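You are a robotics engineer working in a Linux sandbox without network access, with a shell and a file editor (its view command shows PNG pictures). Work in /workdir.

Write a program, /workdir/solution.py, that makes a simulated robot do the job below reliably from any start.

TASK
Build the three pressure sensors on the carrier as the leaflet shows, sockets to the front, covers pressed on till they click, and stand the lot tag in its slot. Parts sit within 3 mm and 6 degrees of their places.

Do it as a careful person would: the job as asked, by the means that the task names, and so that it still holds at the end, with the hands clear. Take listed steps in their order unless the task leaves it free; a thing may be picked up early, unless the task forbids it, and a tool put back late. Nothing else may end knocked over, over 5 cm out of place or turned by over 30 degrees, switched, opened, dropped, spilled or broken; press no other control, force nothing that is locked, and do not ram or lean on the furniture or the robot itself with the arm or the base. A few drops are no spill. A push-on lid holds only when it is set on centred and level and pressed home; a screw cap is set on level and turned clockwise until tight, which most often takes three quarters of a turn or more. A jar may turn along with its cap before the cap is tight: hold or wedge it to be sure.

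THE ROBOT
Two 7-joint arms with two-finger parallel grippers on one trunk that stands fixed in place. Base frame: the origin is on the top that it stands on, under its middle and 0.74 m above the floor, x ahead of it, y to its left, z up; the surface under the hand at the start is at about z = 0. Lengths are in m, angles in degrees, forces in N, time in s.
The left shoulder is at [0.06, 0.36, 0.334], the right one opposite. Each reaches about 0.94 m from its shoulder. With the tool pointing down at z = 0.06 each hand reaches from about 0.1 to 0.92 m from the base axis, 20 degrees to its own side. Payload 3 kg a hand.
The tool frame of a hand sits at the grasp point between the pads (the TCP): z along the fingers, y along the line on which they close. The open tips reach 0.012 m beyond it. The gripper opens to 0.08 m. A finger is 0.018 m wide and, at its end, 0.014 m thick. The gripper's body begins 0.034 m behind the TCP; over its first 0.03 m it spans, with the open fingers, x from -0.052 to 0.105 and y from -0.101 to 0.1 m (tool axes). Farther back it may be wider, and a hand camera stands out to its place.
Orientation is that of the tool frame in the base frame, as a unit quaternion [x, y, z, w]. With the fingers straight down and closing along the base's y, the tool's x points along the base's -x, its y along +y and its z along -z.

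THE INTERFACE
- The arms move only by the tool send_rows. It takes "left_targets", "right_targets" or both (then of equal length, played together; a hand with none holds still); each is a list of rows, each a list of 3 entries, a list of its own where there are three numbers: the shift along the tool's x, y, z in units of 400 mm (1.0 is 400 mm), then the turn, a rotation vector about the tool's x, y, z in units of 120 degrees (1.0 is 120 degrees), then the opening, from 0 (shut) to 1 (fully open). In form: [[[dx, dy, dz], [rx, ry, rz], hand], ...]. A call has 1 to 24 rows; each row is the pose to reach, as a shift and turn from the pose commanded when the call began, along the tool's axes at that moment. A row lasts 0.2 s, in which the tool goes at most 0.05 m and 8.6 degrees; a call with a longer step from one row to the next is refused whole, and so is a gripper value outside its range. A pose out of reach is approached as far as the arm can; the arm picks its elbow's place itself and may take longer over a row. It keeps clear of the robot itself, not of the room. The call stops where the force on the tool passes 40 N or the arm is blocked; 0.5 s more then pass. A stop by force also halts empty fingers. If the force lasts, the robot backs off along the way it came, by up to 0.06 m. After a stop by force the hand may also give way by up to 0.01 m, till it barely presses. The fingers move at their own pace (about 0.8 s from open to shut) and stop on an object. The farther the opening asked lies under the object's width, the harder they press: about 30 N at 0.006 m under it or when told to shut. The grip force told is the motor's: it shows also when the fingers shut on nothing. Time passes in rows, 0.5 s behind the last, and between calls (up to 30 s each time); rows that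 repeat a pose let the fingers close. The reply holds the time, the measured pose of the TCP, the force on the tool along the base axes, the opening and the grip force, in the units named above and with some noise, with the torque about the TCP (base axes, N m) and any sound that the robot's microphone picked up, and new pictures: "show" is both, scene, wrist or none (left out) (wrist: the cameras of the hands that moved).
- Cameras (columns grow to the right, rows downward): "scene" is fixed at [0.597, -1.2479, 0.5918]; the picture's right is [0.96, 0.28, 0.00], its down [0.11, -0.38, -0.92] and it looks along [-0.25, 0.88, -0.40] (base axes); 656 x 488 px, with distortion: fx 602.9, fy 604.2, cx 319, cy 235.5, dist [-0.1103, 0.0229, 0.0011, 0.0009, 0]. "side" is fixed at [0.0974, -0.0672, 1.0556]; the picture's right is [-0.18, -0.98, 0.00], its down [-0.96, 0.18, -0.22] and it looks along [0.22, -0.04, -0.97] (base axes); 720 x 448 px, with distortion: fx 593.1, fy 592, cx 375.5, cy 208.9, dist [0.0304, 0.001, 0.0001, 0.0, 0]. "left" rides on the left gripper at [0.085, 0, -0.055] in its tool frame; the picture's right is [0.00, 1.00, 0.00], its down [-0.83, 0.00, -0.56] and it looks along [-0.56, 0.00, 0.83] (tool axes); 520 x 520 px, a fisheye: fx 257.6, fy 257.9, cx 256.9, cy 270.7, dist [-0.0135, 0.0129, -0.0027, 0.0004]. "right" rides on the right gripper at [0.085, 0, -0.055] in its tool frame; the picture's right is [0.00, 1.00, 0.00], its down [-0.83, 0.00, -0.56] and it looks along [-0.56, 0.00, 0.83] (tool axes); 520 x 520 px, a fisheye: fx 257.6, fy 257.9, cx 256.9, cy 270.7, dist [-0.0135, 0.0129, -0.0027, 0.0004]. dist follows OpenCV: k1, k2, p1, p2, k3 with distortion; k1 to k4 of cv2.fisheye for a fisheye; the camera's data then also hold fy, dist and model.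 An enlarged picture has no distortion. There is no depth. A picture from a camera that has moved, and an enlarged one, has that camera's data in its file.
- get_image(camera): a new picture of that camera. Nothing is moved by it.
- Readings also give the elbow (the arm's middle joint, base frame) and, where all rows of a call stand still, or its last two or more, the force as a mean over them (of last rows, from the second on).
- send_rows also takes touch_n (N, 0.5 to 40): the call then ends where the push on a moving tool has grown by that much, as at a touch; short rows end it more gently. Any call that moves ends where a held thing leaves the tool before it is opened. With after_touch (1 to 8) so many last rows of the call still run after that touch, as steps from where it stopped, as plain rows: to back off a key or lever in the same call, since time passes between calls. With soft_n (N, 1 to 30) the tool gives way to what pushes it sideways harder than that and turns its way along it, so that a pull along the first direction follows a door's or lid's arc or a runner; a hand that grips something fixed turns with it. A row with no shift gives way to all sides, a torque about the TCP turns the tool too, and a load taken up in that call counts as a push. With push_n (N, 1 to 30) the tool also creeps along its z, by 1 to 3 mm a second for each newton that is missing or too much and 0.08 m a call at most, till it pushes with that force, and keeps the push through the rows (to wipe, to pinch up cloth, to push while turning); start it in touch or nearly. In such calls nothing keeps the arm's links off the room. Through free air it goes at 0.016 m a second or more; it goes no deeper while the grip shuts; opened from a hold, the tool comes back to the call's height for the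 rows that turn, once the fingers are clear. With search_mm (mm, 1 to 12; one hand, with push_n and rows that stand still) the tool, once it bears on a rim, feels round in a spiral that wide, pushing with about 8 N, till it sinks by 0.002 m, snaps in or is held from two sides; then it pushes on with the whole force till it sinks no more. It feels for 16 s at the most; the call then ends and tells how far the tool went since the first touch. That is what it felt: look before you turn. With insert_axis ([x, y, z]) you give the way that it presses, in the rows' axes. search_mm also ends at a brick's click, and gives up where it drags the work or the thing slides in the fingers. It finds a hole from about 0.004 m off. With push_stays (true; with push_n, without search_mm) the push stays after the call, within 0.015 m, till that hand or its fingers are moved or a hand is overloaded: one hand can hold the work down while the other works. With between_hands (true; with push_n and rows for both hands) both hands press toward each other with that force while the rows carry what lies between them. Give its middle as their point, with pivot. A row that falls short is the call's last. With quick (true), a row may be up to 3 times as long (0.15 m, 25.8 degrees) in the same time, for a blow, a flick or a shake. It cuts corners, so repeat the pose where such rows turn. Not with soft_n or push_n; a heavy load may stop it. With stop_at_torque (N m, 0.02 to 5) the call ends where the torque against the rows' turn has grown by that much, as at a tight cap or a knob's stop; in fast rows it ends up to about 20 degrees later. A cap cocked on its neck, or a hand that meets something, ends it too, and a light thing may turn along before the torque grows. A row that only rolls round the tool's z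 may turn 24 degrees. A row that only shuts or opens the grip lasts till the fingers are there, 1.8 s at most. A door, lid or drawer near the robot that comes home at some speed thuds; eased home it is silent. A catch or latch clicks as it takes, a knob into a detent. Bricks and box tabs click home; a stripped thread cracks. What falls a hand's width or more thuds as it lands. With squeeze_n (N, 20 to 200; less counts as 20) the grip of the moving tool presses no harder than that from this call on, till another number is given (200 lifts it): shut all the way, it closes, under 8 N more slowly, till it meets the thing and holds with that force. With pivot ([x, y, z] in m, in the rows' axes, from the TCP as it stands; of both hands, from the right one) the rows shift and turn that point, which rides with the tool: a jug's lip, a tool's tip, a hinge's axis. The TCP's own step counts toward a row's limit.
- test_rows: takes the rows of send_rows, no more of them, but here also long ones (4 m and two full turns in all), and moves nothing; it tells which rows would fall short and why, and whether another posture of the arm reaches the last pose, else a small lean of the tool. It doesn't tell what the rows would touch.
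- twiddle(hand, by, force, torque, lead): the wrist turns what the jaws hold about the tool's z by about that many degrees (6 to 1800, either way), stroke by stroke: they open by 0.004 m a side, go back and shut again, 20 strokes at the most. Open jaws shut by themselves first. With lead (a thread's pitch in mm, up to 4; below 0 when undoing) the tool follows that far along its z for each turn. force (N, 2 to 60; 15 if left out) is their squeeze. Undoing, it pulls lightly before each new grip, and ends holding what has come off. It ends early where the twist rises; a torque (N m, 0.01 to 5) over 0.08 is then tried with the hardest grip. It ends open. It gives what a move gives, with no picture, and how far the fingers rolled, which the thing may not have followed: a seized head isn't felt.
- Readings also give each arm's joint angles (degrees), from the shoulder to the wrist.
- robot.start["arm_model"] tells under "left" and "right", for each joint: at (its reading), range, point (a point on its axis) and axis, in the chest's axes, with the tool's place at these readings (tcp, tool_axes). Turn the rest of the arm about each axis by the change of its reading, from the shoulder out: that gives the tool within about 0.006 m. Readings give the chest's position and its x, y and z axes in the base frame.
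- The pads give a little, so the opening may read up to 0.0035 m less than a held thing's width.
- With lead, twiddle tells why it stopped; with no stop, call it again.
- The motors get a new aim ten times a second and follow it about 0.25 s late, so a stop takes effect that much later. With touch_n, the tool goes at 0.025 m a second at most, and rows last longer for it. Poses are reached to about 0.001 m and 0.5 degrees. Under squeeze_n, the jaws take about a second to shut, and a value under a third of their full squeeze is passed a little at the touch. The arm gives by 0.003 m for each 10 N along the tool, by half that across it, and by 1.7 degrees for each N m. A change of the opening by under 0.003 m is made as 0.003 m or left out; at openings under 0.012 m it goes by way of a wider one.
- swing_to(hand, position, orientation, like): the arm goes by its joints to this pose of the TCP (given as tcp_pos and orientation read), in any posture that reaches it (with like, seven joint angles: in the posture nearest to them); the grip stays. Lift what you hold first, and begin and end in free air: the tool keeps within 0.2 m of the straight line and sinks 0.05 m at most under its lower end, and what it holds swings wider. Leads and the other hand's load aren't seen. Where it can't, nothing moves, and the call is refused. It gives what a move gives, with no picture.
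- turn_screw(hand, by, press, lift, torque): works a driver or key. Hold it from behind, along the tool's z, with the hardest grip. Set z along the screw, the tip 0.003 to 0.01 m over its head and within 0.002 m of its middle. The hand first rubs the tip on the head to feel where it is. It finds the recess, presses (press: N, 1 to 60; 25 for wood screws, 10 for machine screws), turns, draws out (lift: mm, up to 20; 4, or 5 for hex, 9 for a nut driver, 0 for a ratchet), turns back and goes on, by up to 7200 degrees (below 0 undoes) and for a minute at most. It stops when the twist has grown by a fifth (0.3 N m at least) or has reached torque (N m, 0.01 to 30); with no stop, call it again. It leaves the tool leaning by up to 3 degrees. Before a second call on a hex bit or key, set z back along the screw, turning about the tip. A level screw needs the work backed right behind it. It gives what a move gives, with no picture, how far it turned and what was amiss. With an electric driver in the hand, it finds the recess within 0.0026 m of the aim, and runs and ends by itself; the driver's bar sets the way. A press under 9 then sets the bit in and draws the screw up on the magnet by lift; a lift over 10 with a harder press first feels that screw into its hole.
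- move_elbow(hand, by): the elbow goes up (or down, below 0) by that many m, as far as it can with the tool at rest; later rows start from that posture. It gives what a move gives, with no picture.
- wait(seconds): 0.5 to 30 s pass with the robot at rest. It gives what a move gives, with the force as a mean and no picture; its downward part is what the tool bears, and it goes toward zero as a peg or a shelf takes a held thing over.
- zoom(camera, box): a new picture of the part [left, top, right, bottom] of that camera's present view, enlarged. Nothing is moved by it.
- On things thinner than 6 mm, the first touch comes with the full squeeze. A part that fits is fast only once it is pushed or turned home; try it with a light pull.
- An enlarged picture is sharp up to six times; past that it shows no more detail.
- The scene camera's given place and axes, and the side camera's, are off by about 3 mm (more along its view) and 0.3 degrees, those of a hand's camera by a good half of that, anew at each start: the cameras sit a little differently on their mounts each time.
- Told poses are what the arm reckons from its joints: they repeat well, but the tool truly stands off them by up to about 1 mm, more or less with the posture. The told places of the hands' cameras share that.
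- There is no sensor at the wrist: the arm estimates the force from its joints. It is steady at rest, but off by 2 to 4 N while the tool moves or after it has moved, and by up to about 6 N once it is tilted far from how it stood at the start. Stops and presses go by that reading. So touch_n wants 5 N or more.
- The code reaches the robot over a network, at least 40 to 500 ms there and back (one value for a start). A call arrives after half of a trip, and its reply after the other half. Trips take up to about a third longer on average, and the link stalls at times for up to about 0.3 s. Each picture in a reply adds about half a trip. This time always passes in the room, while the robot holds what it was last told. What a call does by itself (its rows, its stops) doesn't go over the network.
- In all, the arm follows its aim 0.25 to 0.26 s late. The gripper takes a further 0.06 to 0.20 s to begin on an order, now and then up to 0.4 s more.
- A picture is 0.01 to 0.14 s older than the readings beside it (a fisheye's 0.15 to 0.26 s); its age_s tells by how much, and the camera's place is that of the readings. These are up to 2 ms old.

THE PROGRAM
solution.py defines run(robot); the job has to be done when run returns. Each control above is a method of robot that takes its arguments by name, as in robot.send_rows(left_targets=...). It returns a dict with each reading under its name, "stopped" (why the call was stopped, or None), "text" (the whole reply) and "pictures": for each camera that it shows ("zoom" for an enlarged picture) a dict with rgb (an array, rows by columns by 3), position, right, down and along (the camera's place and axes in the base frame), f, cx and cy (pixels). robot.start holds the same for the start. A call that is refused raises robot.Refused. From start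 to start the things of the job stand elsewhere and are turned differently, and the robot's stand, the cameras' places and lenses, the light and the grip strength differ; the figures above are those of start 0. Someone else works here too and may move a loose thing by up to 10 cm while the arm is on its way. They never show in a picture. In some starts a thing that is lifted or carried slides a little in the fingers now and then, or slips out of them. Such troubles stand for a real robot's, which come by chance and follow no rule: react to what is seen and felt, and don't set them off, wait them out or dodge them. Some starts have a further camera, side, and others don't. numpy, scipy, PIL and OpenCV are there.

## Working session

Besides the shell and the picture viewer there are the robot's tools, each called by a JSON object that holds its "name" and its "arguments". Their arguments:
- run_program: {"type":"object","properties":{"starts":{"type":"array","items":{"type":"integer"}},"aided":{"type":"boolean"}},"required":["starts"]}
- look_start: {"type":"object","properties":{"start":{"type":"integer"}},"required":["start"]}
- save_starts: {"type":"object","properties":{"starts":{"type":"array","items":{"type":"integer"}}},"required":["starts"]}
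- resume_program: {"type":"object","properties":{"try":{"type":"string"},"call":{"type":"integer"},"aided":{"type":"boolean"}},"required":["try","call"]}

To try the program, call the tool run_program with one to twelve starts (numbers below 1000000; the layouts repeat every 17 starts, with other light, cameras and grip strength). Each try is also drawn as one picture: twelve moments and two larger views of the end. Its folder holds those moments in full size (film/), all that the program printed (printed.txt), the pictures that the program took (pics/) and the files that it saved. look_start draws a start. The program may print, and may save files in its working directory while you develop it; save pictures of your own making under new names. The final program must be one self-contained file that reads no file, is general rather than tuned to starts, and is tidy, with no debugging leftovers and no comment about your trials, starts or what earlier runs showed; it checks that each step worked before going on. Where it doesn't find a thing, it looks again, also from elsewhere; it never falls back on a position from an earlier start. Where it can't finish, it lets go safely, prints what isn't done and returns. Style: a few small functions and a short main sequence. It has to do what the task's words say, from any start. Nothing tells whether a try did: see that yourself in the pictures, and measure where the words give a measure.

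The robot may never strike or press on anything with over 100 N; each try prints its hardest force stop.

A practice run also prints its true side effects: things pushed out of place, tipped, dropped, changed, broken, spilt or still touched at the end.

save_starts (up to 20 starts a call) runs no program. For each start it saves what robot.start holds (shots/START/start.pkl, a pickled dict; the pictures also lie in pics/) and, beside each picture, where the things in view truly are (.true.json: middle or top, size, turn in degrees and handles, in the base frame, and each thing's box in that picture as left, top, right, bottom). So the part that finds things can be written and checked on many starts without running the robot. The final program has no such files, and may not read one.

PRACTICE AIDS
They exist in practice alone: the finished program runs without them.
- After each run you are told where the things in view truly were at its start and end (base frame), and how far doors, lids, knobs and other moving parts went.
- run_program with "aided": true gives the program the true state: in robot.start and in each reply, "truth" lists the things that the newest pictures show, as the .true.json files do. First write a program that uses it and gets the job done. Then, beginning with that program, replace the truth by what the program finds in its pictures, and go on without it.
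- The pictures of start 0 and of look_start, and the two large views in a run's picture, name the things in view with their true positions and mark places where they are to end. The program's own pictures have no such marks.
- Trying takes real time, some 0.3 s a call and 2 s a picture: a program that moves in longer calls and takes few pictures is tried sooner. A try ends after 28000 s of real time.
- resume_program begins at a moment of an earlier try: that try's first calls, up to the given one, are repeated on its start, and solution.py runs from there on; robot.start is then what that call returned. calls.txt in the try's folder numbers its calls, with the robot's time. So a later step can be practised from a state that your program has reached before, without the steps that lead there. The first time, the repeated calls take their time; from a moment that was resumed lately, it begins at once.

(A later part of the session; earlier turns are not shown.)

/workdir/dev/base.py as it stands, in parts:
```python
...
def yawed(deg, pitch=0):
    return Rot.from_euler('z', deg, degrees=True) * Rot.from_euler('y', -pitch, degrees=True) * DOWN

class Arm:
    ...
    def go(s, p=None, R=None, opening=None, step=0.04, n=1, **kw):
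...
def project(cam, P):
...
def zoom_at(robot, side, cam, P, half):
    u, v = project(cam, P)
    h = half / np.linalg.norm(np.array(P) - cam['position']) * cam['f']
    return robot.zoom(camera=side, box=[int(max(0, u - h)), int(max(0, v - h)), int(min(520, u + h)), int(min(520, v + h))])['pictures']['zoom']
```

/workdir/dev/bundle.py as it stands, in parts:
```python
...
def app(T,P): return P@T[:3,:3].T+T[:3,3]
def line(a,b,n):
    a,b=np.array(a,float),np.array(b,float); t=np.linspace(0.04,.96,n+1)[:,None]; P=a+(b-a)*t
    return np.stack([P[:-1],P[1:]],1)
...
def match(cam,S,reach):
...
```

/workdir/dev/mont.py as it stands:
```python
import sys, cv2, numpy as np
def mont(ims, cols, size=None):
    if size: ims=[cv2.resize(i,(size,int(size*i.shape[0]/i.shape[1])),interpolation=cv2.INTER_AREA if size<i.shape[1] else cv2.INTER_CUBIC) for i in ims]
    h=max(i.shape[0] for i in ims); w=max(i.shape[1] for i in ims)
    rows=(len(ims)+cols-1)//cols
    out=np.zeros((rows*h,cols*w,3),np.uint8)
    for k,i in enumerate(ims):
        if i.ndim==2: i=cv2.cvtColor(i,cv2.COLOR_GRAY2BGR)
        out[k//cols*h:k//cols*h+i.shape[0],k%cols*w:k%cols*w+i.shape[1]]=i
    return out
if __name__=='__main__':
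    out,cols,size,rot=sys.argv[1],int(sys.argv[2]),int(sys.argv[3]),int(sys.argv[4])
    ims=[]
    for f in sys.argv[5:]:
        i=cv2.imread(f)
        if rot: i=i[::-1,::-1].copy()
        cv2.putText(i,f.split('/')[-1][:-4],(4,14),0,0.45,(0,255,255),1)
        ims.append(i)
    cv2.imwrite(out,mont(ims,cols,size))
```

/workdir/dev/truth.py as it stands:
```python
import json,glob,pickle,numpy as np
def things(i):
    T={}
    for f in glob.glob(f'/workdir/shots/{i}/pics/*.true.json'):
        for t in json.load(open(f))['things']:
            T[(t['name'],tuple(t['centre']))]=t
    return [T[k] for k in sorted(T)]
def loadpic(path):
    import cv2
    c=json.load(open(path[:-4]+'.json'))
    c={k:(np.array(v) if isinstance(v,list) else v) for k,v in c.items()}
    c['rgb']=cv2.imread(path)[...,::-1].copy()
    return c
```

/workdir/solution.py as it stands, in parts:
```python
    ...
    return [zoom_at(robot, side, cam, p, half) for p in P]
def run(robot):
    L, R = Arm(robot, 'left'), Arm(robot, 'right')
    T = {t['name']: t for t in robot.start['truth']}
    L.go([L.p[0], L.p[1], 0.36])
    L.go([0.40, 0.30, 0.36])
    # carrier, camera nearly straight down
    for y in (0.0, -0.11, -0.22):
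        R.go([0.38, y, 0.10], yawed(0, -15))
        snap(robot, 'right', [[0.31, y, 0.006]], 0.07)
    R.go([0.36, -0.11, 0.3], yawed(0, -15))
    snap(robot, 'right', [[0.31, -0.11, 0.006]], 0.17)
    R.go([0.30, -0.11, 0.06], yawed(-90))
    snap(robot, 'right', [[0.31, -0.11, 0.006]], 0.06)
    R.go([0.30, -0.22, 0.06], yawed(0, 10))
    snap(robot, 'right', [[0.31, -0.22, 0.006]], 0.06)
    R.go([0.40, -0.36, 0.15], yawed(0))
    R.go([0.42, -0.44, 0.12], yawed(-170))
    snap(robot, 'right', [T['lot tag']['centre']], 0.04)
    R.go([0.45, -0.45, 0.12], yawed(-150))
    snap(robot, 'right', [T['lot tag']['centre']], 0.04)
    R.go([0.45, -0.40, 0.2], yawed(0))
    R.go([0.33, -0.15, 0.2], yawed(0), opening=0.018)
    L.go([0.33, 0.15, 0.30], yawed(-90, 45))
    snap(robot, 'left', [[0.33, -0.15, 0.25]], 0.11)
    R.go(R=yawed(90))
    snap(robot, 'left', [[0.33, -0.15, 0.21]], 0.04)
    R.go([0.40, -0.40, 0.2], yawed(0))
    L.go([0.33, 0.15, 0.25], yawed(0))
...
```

View /workdir/v/a.png

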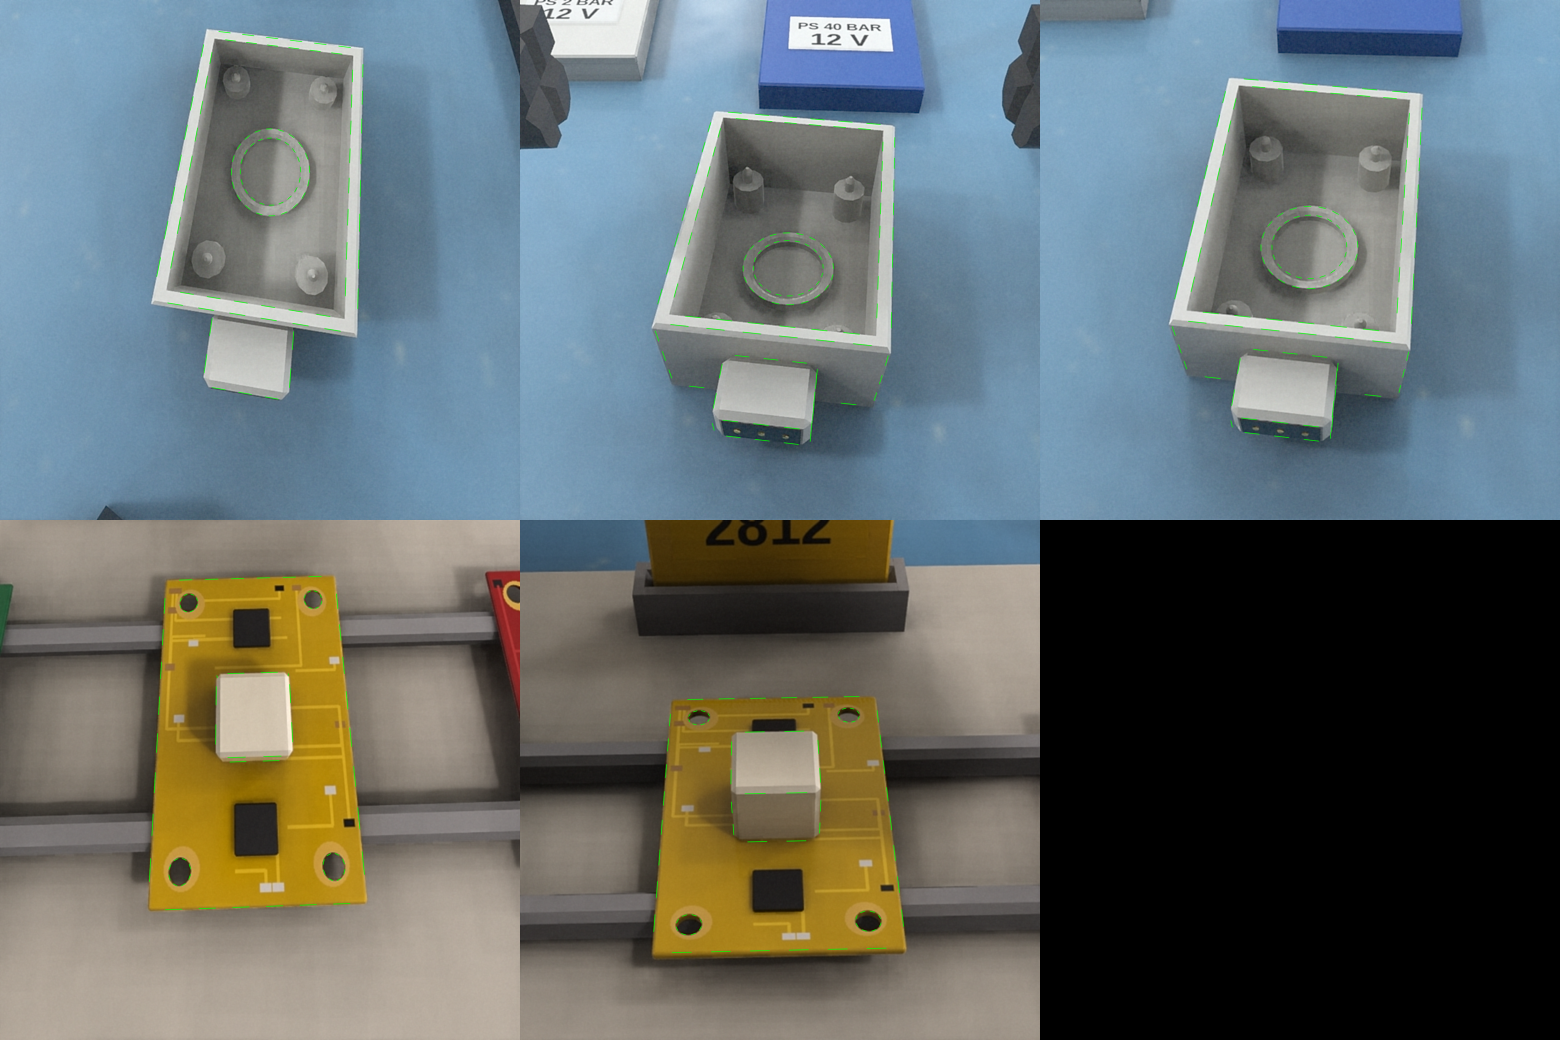

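```bash
cd /workdir; cat > dev/core0.py <<'EOF'
import cv2
import numpy as np
from scipy.spatial import ConvexHull
from scipy.spatial.transform import Rotation

inv = np.linalg.inv


def pose(x=0, y=0, z=0, yaw=0, pitch=0, roll=0):
    T = np.eye(4)
    T[:3, :3] = Rotation.from_euler("ZYX", [yaw, pitch, roll], degrees=True).as_matrix()
    T[:3, 3] = x, y, z
    return T


def carry(T, points):
    return points @ T[:3, :3].T + T[:3, 3]


def oblong(x0, x1, y0, y1, z):
    return np.array([(x0, y0, z), (x1, y0, z), (x1, y1, z), (x0, y1, z)], float)


def circle(r, z, x=0, y=0, n=16):
    a = np.arange(n) * 2 * np.pi / n
    r *= 1 + (np.pi / n) ** 2 / 2
    return np.stack([x + r * np.cos(a), y + r * np.sin(a), z + 0 * a], 1)


def block(x0, x1, y0, y1, z0, z1, c=0.0):
    """The corners of a box whose edges are chamfered by c."""
    return np.vstack([oblong(x0 + i, x1 - i, y0 + j, y1 - j, z)
                      for i, j, k in ((0, c, c), (c, 0, c), (c, c, 0)) for z in (z0 + k, z1 - k)])


def pieces(a, b):
    ends = np.linspace(a, b, 2 + int(np.linalg.norm(b - a) / 9.3))
    return list(zip(ends, ends[1:]))


class Shape:
    def __init__(self, bodies, marks=(), walls=None):
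        edges, faces = [], []
        for body in bodies:
            hull = ConvexHull(body)
            for i, k in np.ndindex(hull.neighbors.shape):
                both = hull.equations[[i, hull.neighbors[i, k]]]
                a, b = body[np.delete(hull.simplices[i], k)]
                if i < hull.neighbors[i, k] and both[0, :3] @ both[1, :3] < 0.999 and np.linalg.norm(b - a) > 1.9:
                    edges += pieces(a, b)
                    faces += [both] * (len(edges) - len(faces))
        for mark in marks:
            for a, b in zip(mark, np.roll(mark, 1, 0)):
                edges += pieces(a, b)
        faces += [[(0, 0, 0, 1), (0, 0, 0, -1)]] * (len(edges) - len(faces))
        self.edges, self.faces = np.array(edges), np.array(faces)
        self.solids = [np.unique(ConvexHull(b).equations.round(5), axis=0) for b in walls or bodies]

    def hides(self, T, points, eye):
        points, eye = carry(inv(T), points), carry(inv(T), eye)
        hidden = np.zeros(len(points), bool)
        for planes in self.solids:
            a = points @ planes[:, :3].T + planes[:, 3] + 0.15
            b = eye @ planes[:, :3].T + planes[:, 3] + 0.15
            t = a / (a - b + 1e-9)
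            enter = np.where(a > 0, np.where(b > 0, 2, t), 0).max(1)
            hidden |= enter < np.where((a <= 0) & (b > 0), t, 1).min(1)
        return hidden

    def outline(self, T, eye):
        facing = self.faces @ np.append(carry(inv(T), eye), 1) > 0
        return facing[:, 0] != facing[:, 1]
EOF
cat > dev/m3.py <<'EOF'
import sys; sys.path.insert(0,'dev')
import bundle
from bundle import *
import core0 as C
from core0 import Shape, block, oblong, circle
from scipy.spatial import cKDTree
np.set_printoptions(suppress=True)
import glob
def solve2(build,g0,fixed,files,poses,sig=(3,3,2,2,.25,.25),reaches=(2,1.2,.8,.6,.5,.5),out='v/a.png',cols=3,size=520,gain=1):
    cams=[loadpic(f) for f in files]; g=dict(g0); free=[k for k in g if k not in fixed]
    for c in cams: c['tone']=cv2.GaussianBlur(c['rgb'].astype(np.float32)/100,(0,0),.8)
    P0=np.array([list(p)+[0]*(6-len(p)) for p in poses],float); P=P0.copy()
    for it,reach in enumerate(reaches):
        sh=build(**g); S=sh.edges; mid=S.mean(1); M=[]
        D=[]
        for k in free:
            m2=build(**{**g,k:g[k]+.002}).edges.mean(1); D.append((m2[cKDTree(m2).query(mid)[1]]-mid)/.002)
        D=np.array(D); D[np.abs(D)>3]=0
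        for c,p in zip(cams,P):
            T=pose(p); eye=c['position']*1000
            tg,n,px,ok,b=match(c,app(T,S),reach)
            ok&=sh.outline(T,eye)&~sh.hides(T,app(T,S[:,0]*.8+S[:,1]*.2),eye)&~sh.hides(T,app(T,S[:,0]*.2+S[:,1]*.8),eye)
            M.append((tg,n,px,ok,b))
        gv=np.array([g[k] for k in free])
        def res(x):
            m=mid+np.tensordot(x[:len(free)]-gv,D,1); Q=x[len(free):].reshape(-1,6); r=[]
            for c,p,(tg,n,px,ok,b) in zip(cams,Q,M):
                e=((project(c,app(pose(p),m)/1000)-tg)*n).sum(1)/px
                e=e[ok]/(reach*.3); r.append(np.sign(e)*np.sqrt(np.log1p(e*e))*np.sqrt(b[ok]/(b[ok]+.15)))
            return np.concatenate(r+[((Q-P0)/sig).ravel(),(x[:len(free)]-[g0[k] for k in free])/(1 if it else .05)])
        x=least_squares(res,np.r_[gv,P.ravel()],max_nfev=15).x
        g.update(zip(free,x[:len(free)])); P=x[len(free):].reshape(-1,6)
    print({k:round(float(v),2) for k,v in g.items()}); print(np.round(P,2).tolist())
    ims=[]
    for c,p,m in zip(cams,P,M):
        im=cv2.resize((255*(c['rgb'][...,::-1]/255.)**(1/gain)).astype(np.uint8),None,fx=2,fy=2,interpolation=cv2.INTER_CUBIC)
        for a,b in (project(c,app(pose(p),S[m[3]])/1000)*2+.5)*16:
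            cv2.line(im,tuple((a*.75+b*.25).astype(int)),tuple((a*.25+b*.75).astype(int)),(0,255,0),1,cv2.LINE_AA,4)
        ims.append(im[::-1,::-1])
    cv2.imwrite(out,mont(ims,cols,size))
    return g,P
Z3=sorted(glob.glob('runs/003_start0/pics/*zoom.png')); Z6=sorted(glob.glob('runs/006_start0/pics/*zoom.png'))
def housing(hx,hy,h,c,cb,ix,iy,sx,sy,s0,s1,sc,ro,rz):
    body=np.vstack([oblong(-hx+i,hx-i,-hy+i,hy-i,z) for i,z in ((cb,0),(0,cb),(0,h-c),(c,h))])
    sock=block(-sx,-32,-sy,sy,s0,s1,sc)
    walls=[block(-33,33,21,23,0,h),block(-33,33,-23,-21,0,h),block(31,33,-23,23,0,h),block(-33,-31,-23,23,0,h),block(-33.9,-31,-23,23,1,26),sock]
    return Shape([body,sock],[oblong(-ix,ix,-iy,iy,h),circle(ro,rz)],walls)
def hp(x,y,a): return (x+7*np.cos(np.radians(a)),y+7*np.sin(np.radians(a)),0,a)
def cover(hx,hy,h,c,l0,l1,ly,vx,vr):
    body=np.vstack([oblong(-hx+i,hx-i,-hy+i,hy-i,z) for i,z in ((0,0),(0,h-c),(c,h))])
    return Shape([body],[oblong(l0,l1,-ly,ly,h),circle(vr,h,vx,0,10)])
def board(hx,hy,t,b,h,c,px,py,pr):
    return Shape([block(-hx,hx,-hy,hy,0,t),block(-b,b,-b,b,0.1,h,c)],[circle(pr,t,i*px,j*py,6) for i in (1,-1) for j in (1,-1)])
def cell(r,h,w,c,cb):
    return Shape([np.vstack([circle(r-cb,0),circle(r,cb),circle(r,h-c),circle(r-c,h)])],[circle(w,h)])
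def tag(t,w,h,c,sx,sy,sh):
    return Shape([block(-t,t,-w,w,0,h,c),block(-sx,sx,-sy,sy,0,sh)])
def carrier(x0,x1,y0,y1,pz,pc,ox,oy,h,l,w,ch,cz,sy,slx,sly,sh):
    B=[np.vstack([oblong(x0+i,x1-i,y0+i,y1-i,z) for i,z in ((0,0),(0,pz-pc),(pc,pz))]),block(-slx,slx,sy-sly,sy+sly,pz,sh)]
    lv=((0,pz),(0,h-cz),(ch,h))
    legs=[np.vstack([oblong(ox-l,ox,oy-w+i,oy,z) for i,z in lv]),np.vstack([oblong(ox-w+i,ox,oy-l,oy-w,z) for i,z in lv])]
    B+=[leg*(a,b,1)+(0,y,0) for leg in legs for a in (1,-1) for b in (1,-1) for y in (90,0,-90)]
    return Shape(B)
if __name__=='__main__':
    solve2(housing,dict(hx=34,hy=24,h=28,c=.8,cb=.8,ix=31,iy=21,sx=48,sy=10,s0=9,s1=19,sc=1.2,ro=11.9,rz=7),['h'],Z3[8:11]+Z6[10:12],[hp(271,200,-7)]*3+[hp(161,236,-28),hp(149,32,-15)],sig=(3,3,1,2,.2,.2),gain=1.6,out='v/a.png')
    solve2(cover,dict(hx=37.5,hy=27.5,h=10,c=.6,l0=-17.6,l1=2.4,ly=18,vx=22,vr=4),['h'],Z3[11:14]+Z6[12:14],[(403,279,0,0)]*3+[(306,86,0,1),(387,180,0,-2)],sig=(3,3,1,2,.2,.2),out='v/b.png')
    solve2(board,dict(hx=29.5,hy=19.5,t=1.6,b=7,h=13.6,c=1,px=24,py=14,pr=2),['t'],Z3[14:16],[(412,-404,13,1)]*2,sig=(3,3,1,2,.2,.2),out='v/c.png')
    solve2(cell,dict(r=9,h=9,w=6.2,c=1.2,cb=1.2),['h'],Z3[16:18],[(333,-476,6,1)]*2,sig=(3,3,.5,.1,.2,.2),out='v/d.png')
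    solve2(tag,dict(t=1.5,w=25,h=42,c=.6,sx=6,sy=29,sh=10),[],Z3[18:20]+Z6[6:8],[(479,-402,6,1)]*4,sig=(3,3,1,2,.3,.3),out='v/e.png')
    F=Z6[:6]+['runs/003_start0/pics/073_zoom.png']
    solve2(carrier,dict(x0=-67,x1=60,y0=-170,y1=144,pz=8,pc=1,ox=39.5,oy=29.5,h=15,l=16,w=5,ch=1.5,cz=2,sy=-149,slx=29,sly=6,sh=18),['pz'],F,[(285.8,-104.6,.5,0)]*7,out='v/f.png',cols=4)
EOF
python3 dev/m3.py
```

```text
{'hx': 33.86, 'hy': 23.89, 'h': 28.0, 'c': 0.93, 'cb': 1.05, 'ix': 30.81, 'iy': 20.84, 'sx': 47.78, 'sy': 9.99, 's0': 8.01, 's1': 19.43, 'sc': 1.47, 'ro': 11.67, 'rz': 7.09}
[[277.65, 199.33, 0.07, -6.96, 0.03, -0.04], [277.12, 199.95, -1.25, -6.94, 0.01, -0.01], [277.21, 199.8, -0.3, -6.95, 0.03, -0.01], [166.63, 232.4, 0.42, -27.57, 0.0, 0.0], [155.06, 30.05, 0.31, -14.95, -0.03, -0.02]]
{'hx': 37.1, 'hy': 27.19, 'h': 10.0, 'c': 0.78, 'l0': -17.86, 'l1': 2.09, 'ly': 17.97, 'vx': 21.86, 'vr': 3.92}
[[402.68, 278.71, -0.05, 0.21, -0.03, 0.03], [403.05, 278.75, 0.07, 0.22, 0.08, 0.0], [402.8, 278.21, -0.51, -0.07, 0.25, 0.05], [305.69, 86.11, 0.2, 0.92, -0.02, 0.0], [386.85, 179.97, 0.28, -2.42, -0.03, -0.0]]
{'hx': 29.43, 'hy': 19.49, 't': 1.6, 'b': 7.08, 'h': 13.73, 'c': 0.97, 'px': 24.12, 'py': 14.06, 'pr': 1.98}
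[[412.11, -403.46, 12.9, 1.43, -0.02, -0.05], [412.6, -403.45, 13.24, 1.33, 0.08, -0.07]]
{'r': 8.93, 'h': 9.0, 'w': 6.17, 'c': 1.05, 'cb': 1.1}
[[332.74, -475.53, 5.96, 1.0, -0.05, 0.01], [334.28, -475.42, 6.08, 1.0, 0.01, 0.02]]
{'t': 1.5, 'w': 25.17, 'h': 42.43, 'c': 0.92, 'sx': 5.9, 'sy': 29.19, 'sh': 9.97}
[[479.86, -401.75, 5.94, 1.34, -0.04, -0.16], [479.52, -402.14, 6.3, 1.35, 0.05, -0.06], [478.7, -403.25, 6.12, 1.32, -0.01, 0.04], [479.11, -403.17, 5.94, 1.41, -0.05, -0.03]]
{'x0': -66.83, 'x1': 59.73, 'y0': -169.74, 'y1': 143.85, 'pz': 8.0, 'pc': 0.97, 'ox': 39.51, 'oy': 29.51, 'h': 15.06, 'l': 16.01, 'w': 5.01, 'ch': 1.46, 'cz': 2.19, 'sy': -149.01, 'slx': 29.01, 'sly': 5.98, 'sh': 18.09}
[[285.48, -104.37, 0.66, -0.09, -0.25, -0.06], [285.51, -104.6, 0.62, -0.07, -0.27, -0.1], [285.99, -104.61, 0.42, -0.06, -0.22, -0.09], [285.85, -105.17, 0.84, -0.1, 0.09, 0.2], [286.21, -105.49, 0.55, -0.13, 0.11, -0.07], [285.85, -104.62, 0.61, -0.13, -0.03, -0.08], [285.68, -104.27, 0.71, 0.02, -0.09, 0.22]]
```

```bash
cd /workdir; python3 - <<'EOF'
import sys; sys.path.insert(0,'dev')
from truth import *
C=[]
for i in range(17):
    for t in things(i):
        x,y=t['centre'][:2]; r=np.hypot(x-.06,abs(y)-.36); k=t['name'].split()[-1]
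        if (k=='housing' and r<.2) or (k=='board' and r<.25) or (k=='cell' and r<.175): C.append((k,i,x,y,t['yaw']+90))
open('dev/e6.py','w').write('CASES='+repr(sorted(C))+'''
def run(robot):
    L, R = Arm(robot, 'left'), Arm(robot, 'right')
    L.go([L.p[0], L.p[1], 0.36]); L.go([0.38, 0.36, 0.36]); L.go([0.38, 0.36, 0.12]); R.go([0.38, -0.36, 0.12])
    def test(A, p, Q):
        s = np.array([0.06, 0.36 if A is L else -0.36, 0]); u = (p - s) * (1, 1, 0); r = np.linalg.norm(u); u /= r
        rows = [[list(A.R.inv().apply(q - A.p) / 0.4), list((A.R.inv() * Q).as_rotvec(degrees=True) / 120), 0.7] for q in (s + u * 0.31 + (0, 0, 0.075), s + u * r + (0, 0, 0.075), p)]
        t = robot.test_rows(**{A.side + '_targets': rows})['text']
        return 'OK' if 'every row' in t else ('j' if 'at its end' in t else 'b') + t.split('row ')[1][0]
    for k, i, x, y, yaw in CASES:
        c = np.array([x, y, 0]); e = np.array([np.cos(np.radians(yaw)), np.sin(np.radians(yaw)), 0])
        if k == 'housing':
            out = [test(L, c + e * 0.028 + (0, 0, 0.025), yawed(yaw, -l)) for l in (15, 25, 35, 45, 55)]
        elif k == 'board':
            out = [test(R, c + (0, 0, 0.03), yawed(yaw + s, -l)) for s in (90, -90) for l in (0, 15)] + [test(R, c + (0, 0, 0.03), yawed(yaw, -l)) for l in (0, 10, 20, 30)]
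        else:
            az = np.degrees(np.arctan2(y + 0.36, x - 0.06)); e = np.array([np.cos(np.radians(az)), np.sin(np.radians(az)), 0])
            out = [test(R, c + e * 0.002 + (0, 0, 0.021), yawed(az, -l)) for l in (35, 45, 55, 62)]
        print(k[:4], i, x, y, yaw, 'r', int(np.hypot(x - .06, abs(y) - .36) * 1000), *out)
''')
EOF
cat dev/base.py dev/e6.py > solution.py
```

```text
(no output)
```

{"name": "run_program", "arguments": {"starts": [0], "aided": true}}

```text
start 0: the program ran to its end; ended at 24 s after 311 calls; force stops 0; side effects: none; picture: runs/007_start0/film.png
truly, at the start (base frame, m): lot tag middle [0.478, -0.402, 0.027], turned -89.0 degrees; white sensor housing middle [0.271, 0.202, 0.014], turned -97.0 degrees; pressure cell middle [0.329, -0.336, 0.01], turned -89.0 degrees; red sensor board middle [0.413, -0.478, 0.02], turned -89.0 degrees; black sensor housing middle [0.161, 0.237, 0.014], turned -118.0 degrees; pressure cell middle [0.33, -0.406, 0.01], turned -89.0 degrees; green sensor board middle [0.409, -0.33, 0.02], turned -89.0 degrees; blue sensor housing middle [0.149, 0.034, 0.014], turned -105.0 degrees; pressure cell middle [0.332, -0.476, 0.01], turned -89.0 degrees; yellow sensor board middle [0.411, -0.404, 0.02], turned -89.0 degrees; white sensor cover middle [0.404, 0.28, 0.005], turned -90.0 degrees; black sensor cover middle [0.306, 0.088, 0.005], turned -89.0 degrees; blue sensor cover middle [0.388, 0.182, 0.005], turned -92.0 degrees; leaflet middle [0.638, -0.168, 0.133], turned -89.0 degrees; sensor parts holder middle [0.388, -0.404, 0.008], turned -89.0 degrees
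truly, at the end (base frame, m): lot tag middle [0.478, -0.402, 0.027], turned -89.0 degrees; white sensor housing middle [0.271, 0.202, 0.014], turned -97.0 degrees; pressure cell middle [0.329, -0.336, 0.01], turned -89.0 degrees; red sensor board middle [0.413, -0.478, 0.02], turned -89.0 degrees; black sensor housing middle [0.161, 0.237, 0.014], turned -118.0 degrees; pressure cell middle [0.33, -0.406, 0.01], turned -89.0 degrees; green sensor board middle [0.409, -0.33, 0.02], turned -89.0 degrees; blue sensor housing middle [0.149, 0.034, 0.014], turned -105.0 degrees; pressure cell middle [0.332, -0.476, 0.01], turned -89.0 degrees; yellow sensor board middle [0.411, -0.404, 0.02], turned -89.0 degrees; white sensor cover middle [0.404, 0.28, 0.005], turned -90.0 degrees; black sensor cover middle [0.306, 0.088, 0.005], turned -89.0 degrees; blue sensor cover middle [0.388, 0.182, 0.005], turned -92.0 degrees; sensor parts holder middle [0.388, -0.404, 0.008], turned -89.0 degrees; leaflet middle [0.638, -0.168, 0.133], turned -89.0 degrees
j2 j2 j2 OK OK OK
boar 4 0.272 -0.267 4.0 r 231 j2 OK j2 j2 j2 OK OK OK
boar 4 0.277 -0.341 4.0 r 217 j2 j2 j2 j2 j2 OK OK OK
boar 4 0.282 -0.415 4.0 r 228 j2 j2 j2 OK j2 OK OK OK
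boar 6 0.264 -0.449 -14.0 r 222 j2 j2 j2 j2 j2 OK OK OK
boar 6 0.282 -0.377 -14.0 r 222 j2 b2 j2 j2 j2 OK OK OK
boar 6 0.299 -0.305 -14.0 r 245 OK OK OK j2 OK OK OK OK
boar 7 0.299 -0.351 -22.0 r 239 j2 OK j2 j2 j2 OK OK OK
boar 10 0.3 -0.326 -4.0 r 242 j2 OK j2 j2 j2 OK OK OK
boar 11 0.298 -0.372 20.0 r 238 j2 j2 j2 OK j2 OK OK OK
boar 13 0.263 -0.23 27.0 r 241 j2 OK j2 j2 j2 OK OK OK
boar 13 0.296 -0.296 27.0 r 244 j2 j2 OK OK OK OK OK OK
cell 2 0.192 -0.258 1.0 r 166 OK OK OK OK
cell 2 0.193 -0.328 1.0 r 136 b3 OK OK OK
cell 2 0.194 -0.398 1.0 r 139 b3 OK OK OK
cell 4 0.192 -0.277 4.0 r 155 OK OK OK OK
cell 4 0.197 -0.347 4.0 r 137 b3 OK OK OK
cell 4 0.201 -0.416 4.0 r 151 OK OK OK OK
cell 6 0.186 -0.426 -14.0 r 142 b3 OK OK OK
cell 6 0.203 -0.358 -14.0 r 143 b3 OK OK OK
cell 6 0.219 -0.29 -14.0 r 173 OK OK OK OK
cell 7 0.225 -0.318 -22.0 r 170 OK OK OK OK
cell 9 0.227 -0.398 -23.0 r 171 OK OK OK OK
cell 10 0.219 -0.317 -4.0 r 164 OK OK OK OK
cell 11 0.223 -0.403 20.0 r 168 OK OK OK OK
cell 13 0.192 -0.27 27.0 r 159 OK OK OK OK
cell 13 0.223 -0.332 27.0 r 165 OK OK OK OK
hous 0 0.161 0.237 -28.0 r 159 j2 OK OK OK OK
hous 1 0.193 0.242 20.0 r 177 j2 OK OK OK OK
hous 1 0.209 0.456 34.0 r 177 OK OK OK OK OK
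hous 2 0.211 0.295 -10.0 r 164 j2 OK OK OK OK
hous 2 0.212 0.382 -25.0 r 153 j2 OK OK OK OK
hous 3 0.173 0.252 0.0 r 156 j2 OK OK OK OK
hous 4 0.173 0.226 -4.0 r 175 j2 OK OK OK OK
hous 4 0.256 0.395 -34.0 r 199 OK OK OK OK OK
hous 5 0.161 0.21 -13.0 r 180 j2 OK OK OK OK
hous 6 0.206 0.42 2.0 r 157 j2 OK OK OK OK
hous 6 0.25 0.311 13.0 r 196 OK OK OK OK OK
hous 7 0.19 0.405 -12.0 r 137 j2 j2 OK OK OK
hous 8 0.206 0.402 -27.0 r 151 j2 j2 OK OK OK
hous 9 0.199 0.295 12.0 r 153 j2 OK OK OK OK
hous 9 0.223 0.427 -7.0 r 176 j2 OK OK OK OK
hous 10 0.199 0.419 -9.0 r 151 j2 OK OK OK OK
hous 11 0.153 0.227 -28.0 r 162 j2 OK OK OK OK
hous 12 0.138 0.177 -14.0 r 198 OK OK OK OK OK
hous 12 0.248 0.409 5.0 r 194 OK OK OK OK OK
hous 13 0.208 0.364 -12.0 r 148 j2 OK OK OK OK
hous 13 0.238 0.278 -7.0 r 195 OK OK OK OK OK
hous 14 0.142 0.489 9.0 r 152 j2 j2 OK OK OK
hous 14 0.195 0.412 6.0 r 144 j2 OK OK OK OK
hous 15 0.238 0.407 -20.0 r 184 b2 OK OK OK OK
hous 15 0.246 0.295 -8.0 r 197 OK OK OK OK OK
hous 16 0.155 0.225 1.0 r 165 j2 j2 OK OK OK
hous 16 0.239 0.315 -38.0 r 184 OK OK OK OK OK
```

```bash
cd /workdir; grep boar runs/007_start0/printed.txt | head -8
```

```text
boar 2 0.273 -0.253 1.0 r 238 j2 OK j2 j2 j2 OK OK OK
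boar 2 0.274 -0.327 1.0 r 216 j2 j2 j2 j2 j2 b2 OK OK
boar 2 0.275 -0.401 1.0 r 218 j2 j2 j2 j2 j2 OK OK OK
boar 4 0.272 -0.267 4.0 r 231 j2 OK j2 j2 j2 OK OK OK
boar 4 0.277 -0.341 4.0 r 217 j2 j2 j2 j2 j2 OK OK OK
boar 4 0.282 -0.415 4.0 r 228 j2 j2 j2 OK j2 OK OK OK
boar 6 0.264 -0.449 -14.0 r 222 j2 j2 j2 j2 j2 OK OK OK
boar 6 0.282 -0.377 -14.0 r 222 j2 b2 j2 j2 j2 OK OK OK
```

```bash
cd /workdir; cat > dev/m4.py <<'EOF'
import sys; sys.path.insert(0,'dev')
from truth import *
from base import project
from mont import mont
import cv2
def sheet(cam, lf, res=1.0):
    a=np.radians(lf['yaw']+90); c=np.array(lf['centre'])*1000
    V,U=np.meshgrid(np.arange(300,-5,-res),np.arange(215,-215,-res),indexing='ij')
    X=-96+V*0.454; Z=V*0.891
    P=np.stack([c[0]+X*np.cos(a)-U*np.sin(a),c[1]+X*np.sin(a)+U*np.cos(a),Z],-1)/1000
    uv=project(cam,P).astype(np.float32)
    return cv2.remap(cam['rgb'],uv[...,0],uv[...,1],cv2.INTER_CUBIC)[...,::-1]
ims=[]
for i in range(17):
    s=pickle.load(open(f'shots/{i}/start.pkl','rb')); lf=[t for t in things(i) if t['name']=='leaflet'][0]
    print(i,lf['size'],lf['foot_top_z'],end='; ')
    for cam in ('left','side'):
        im=sheet(s['pictures'][cam],lf,0.7)[70:220,470:].copy(); im=(255*(im/255.)**.8).astype(np.uint8)
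        cv2.putText(im,str(i),(3,14),0,.5,(0,0,255),1); ims.append(im)
cv2.imwrite('v/a.png',mont(ims,10))
EOF
python3 dev/m4.py
```

```text
0 [0.42, 0.193, 0.265] [0.0, 0.265]; 1 [0.42, 0.193, 0.265] [0.0, 0.265]; 2 [0.42, 0.193, 0.265] [0.0, 0.265]; 3 [0.42, 0.193, 0.265] [0.0, 0.265]; 4 [0.42, 0.193, 0.265] [0.0, 0.265]; 5 [0.42, 0.193, 0.265] [0.0, 0.265]; 6 [0.42, 0.193, 0.265] [0.0, 0.265]; 7 [0.42, 0.193, 0.265] [0.0, 0.265]; 8 [0.42, 0.193, 0.265] [0.0, 0.265]; 9 [0.42, 0.193, 0.265] [0.0, 0.265]; 10 [0.42, 0.193, 0.265] [0.0, 0.265]; 11 [0.42, 0.193, 0.265] [0.0, 0.265]; 12 [0.42, 0.193, 0.265] [0.0, 0.265]; 13 [0.42, 0.193, 0.265] [0.0, 0.265]; 14 [0.42, 0.193, 0.265] [0.0, 0.265]; 15 [0.42, 0.193, 0.265] [0.0, 0.265]; 16 [0.42, 0.193, 0.265] [0.0, 0.265]; 
```

View /workdir/v/a.png

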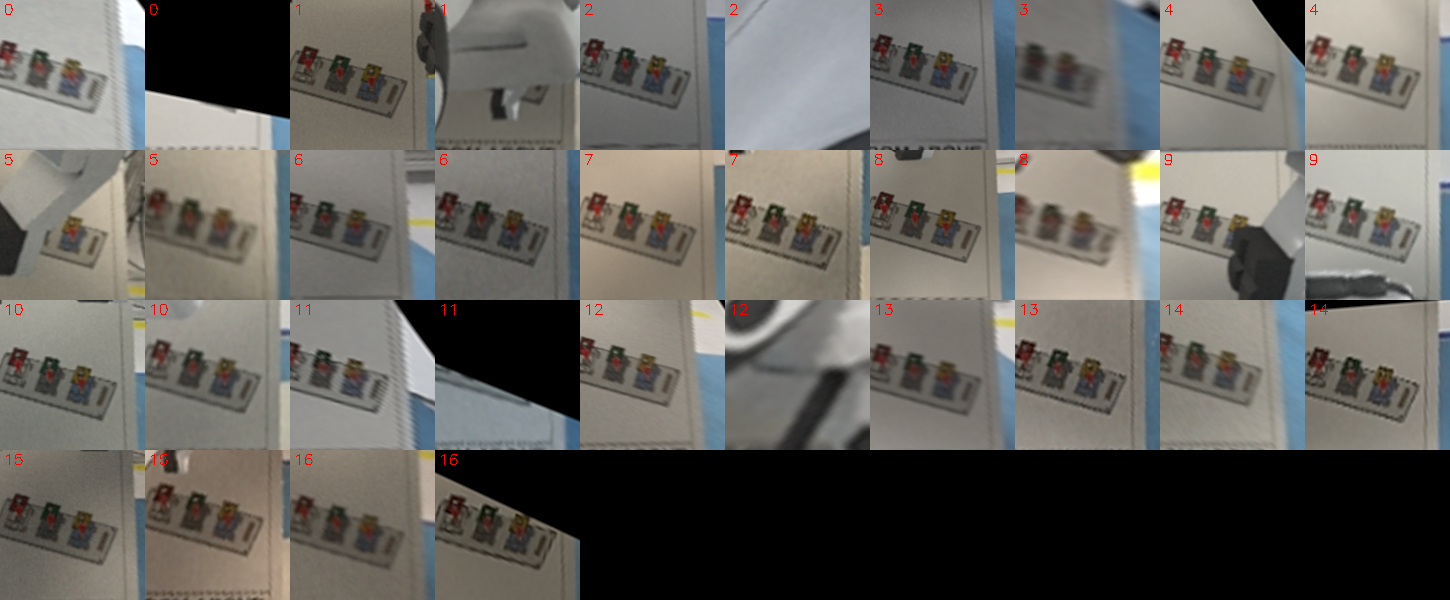

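```bash
cd /workdir; cat > dev/e7.py <<'EOF'
def run(robot):
    L, R = Arm(robot, 'left'), Arm(robot, 'right')
    L.go([L.p[0], L.p[1], 0.35]); R.go([R.p[0], R.p[1], 0.35])
    R.go([0.38, -0.37, 0.25], yawed(0, -10)); robot.wait(seconds=0.5); robot.get_image(camera='right')
    L.go([0.38, 0.0, 0.35]); L.go([0.36, 0.0, 0.25], yawed(0, -10)); robot.wait(seconds=0.5); robot.get_image(camera='left')
    L.go([0.38, 0.35, 0.25]); robot.wait(seconds=0.5); robot.get_image(camera='left')
EOF
cat dev/base.py dev/e7.py > solution.py
```

```text
(no output)
```

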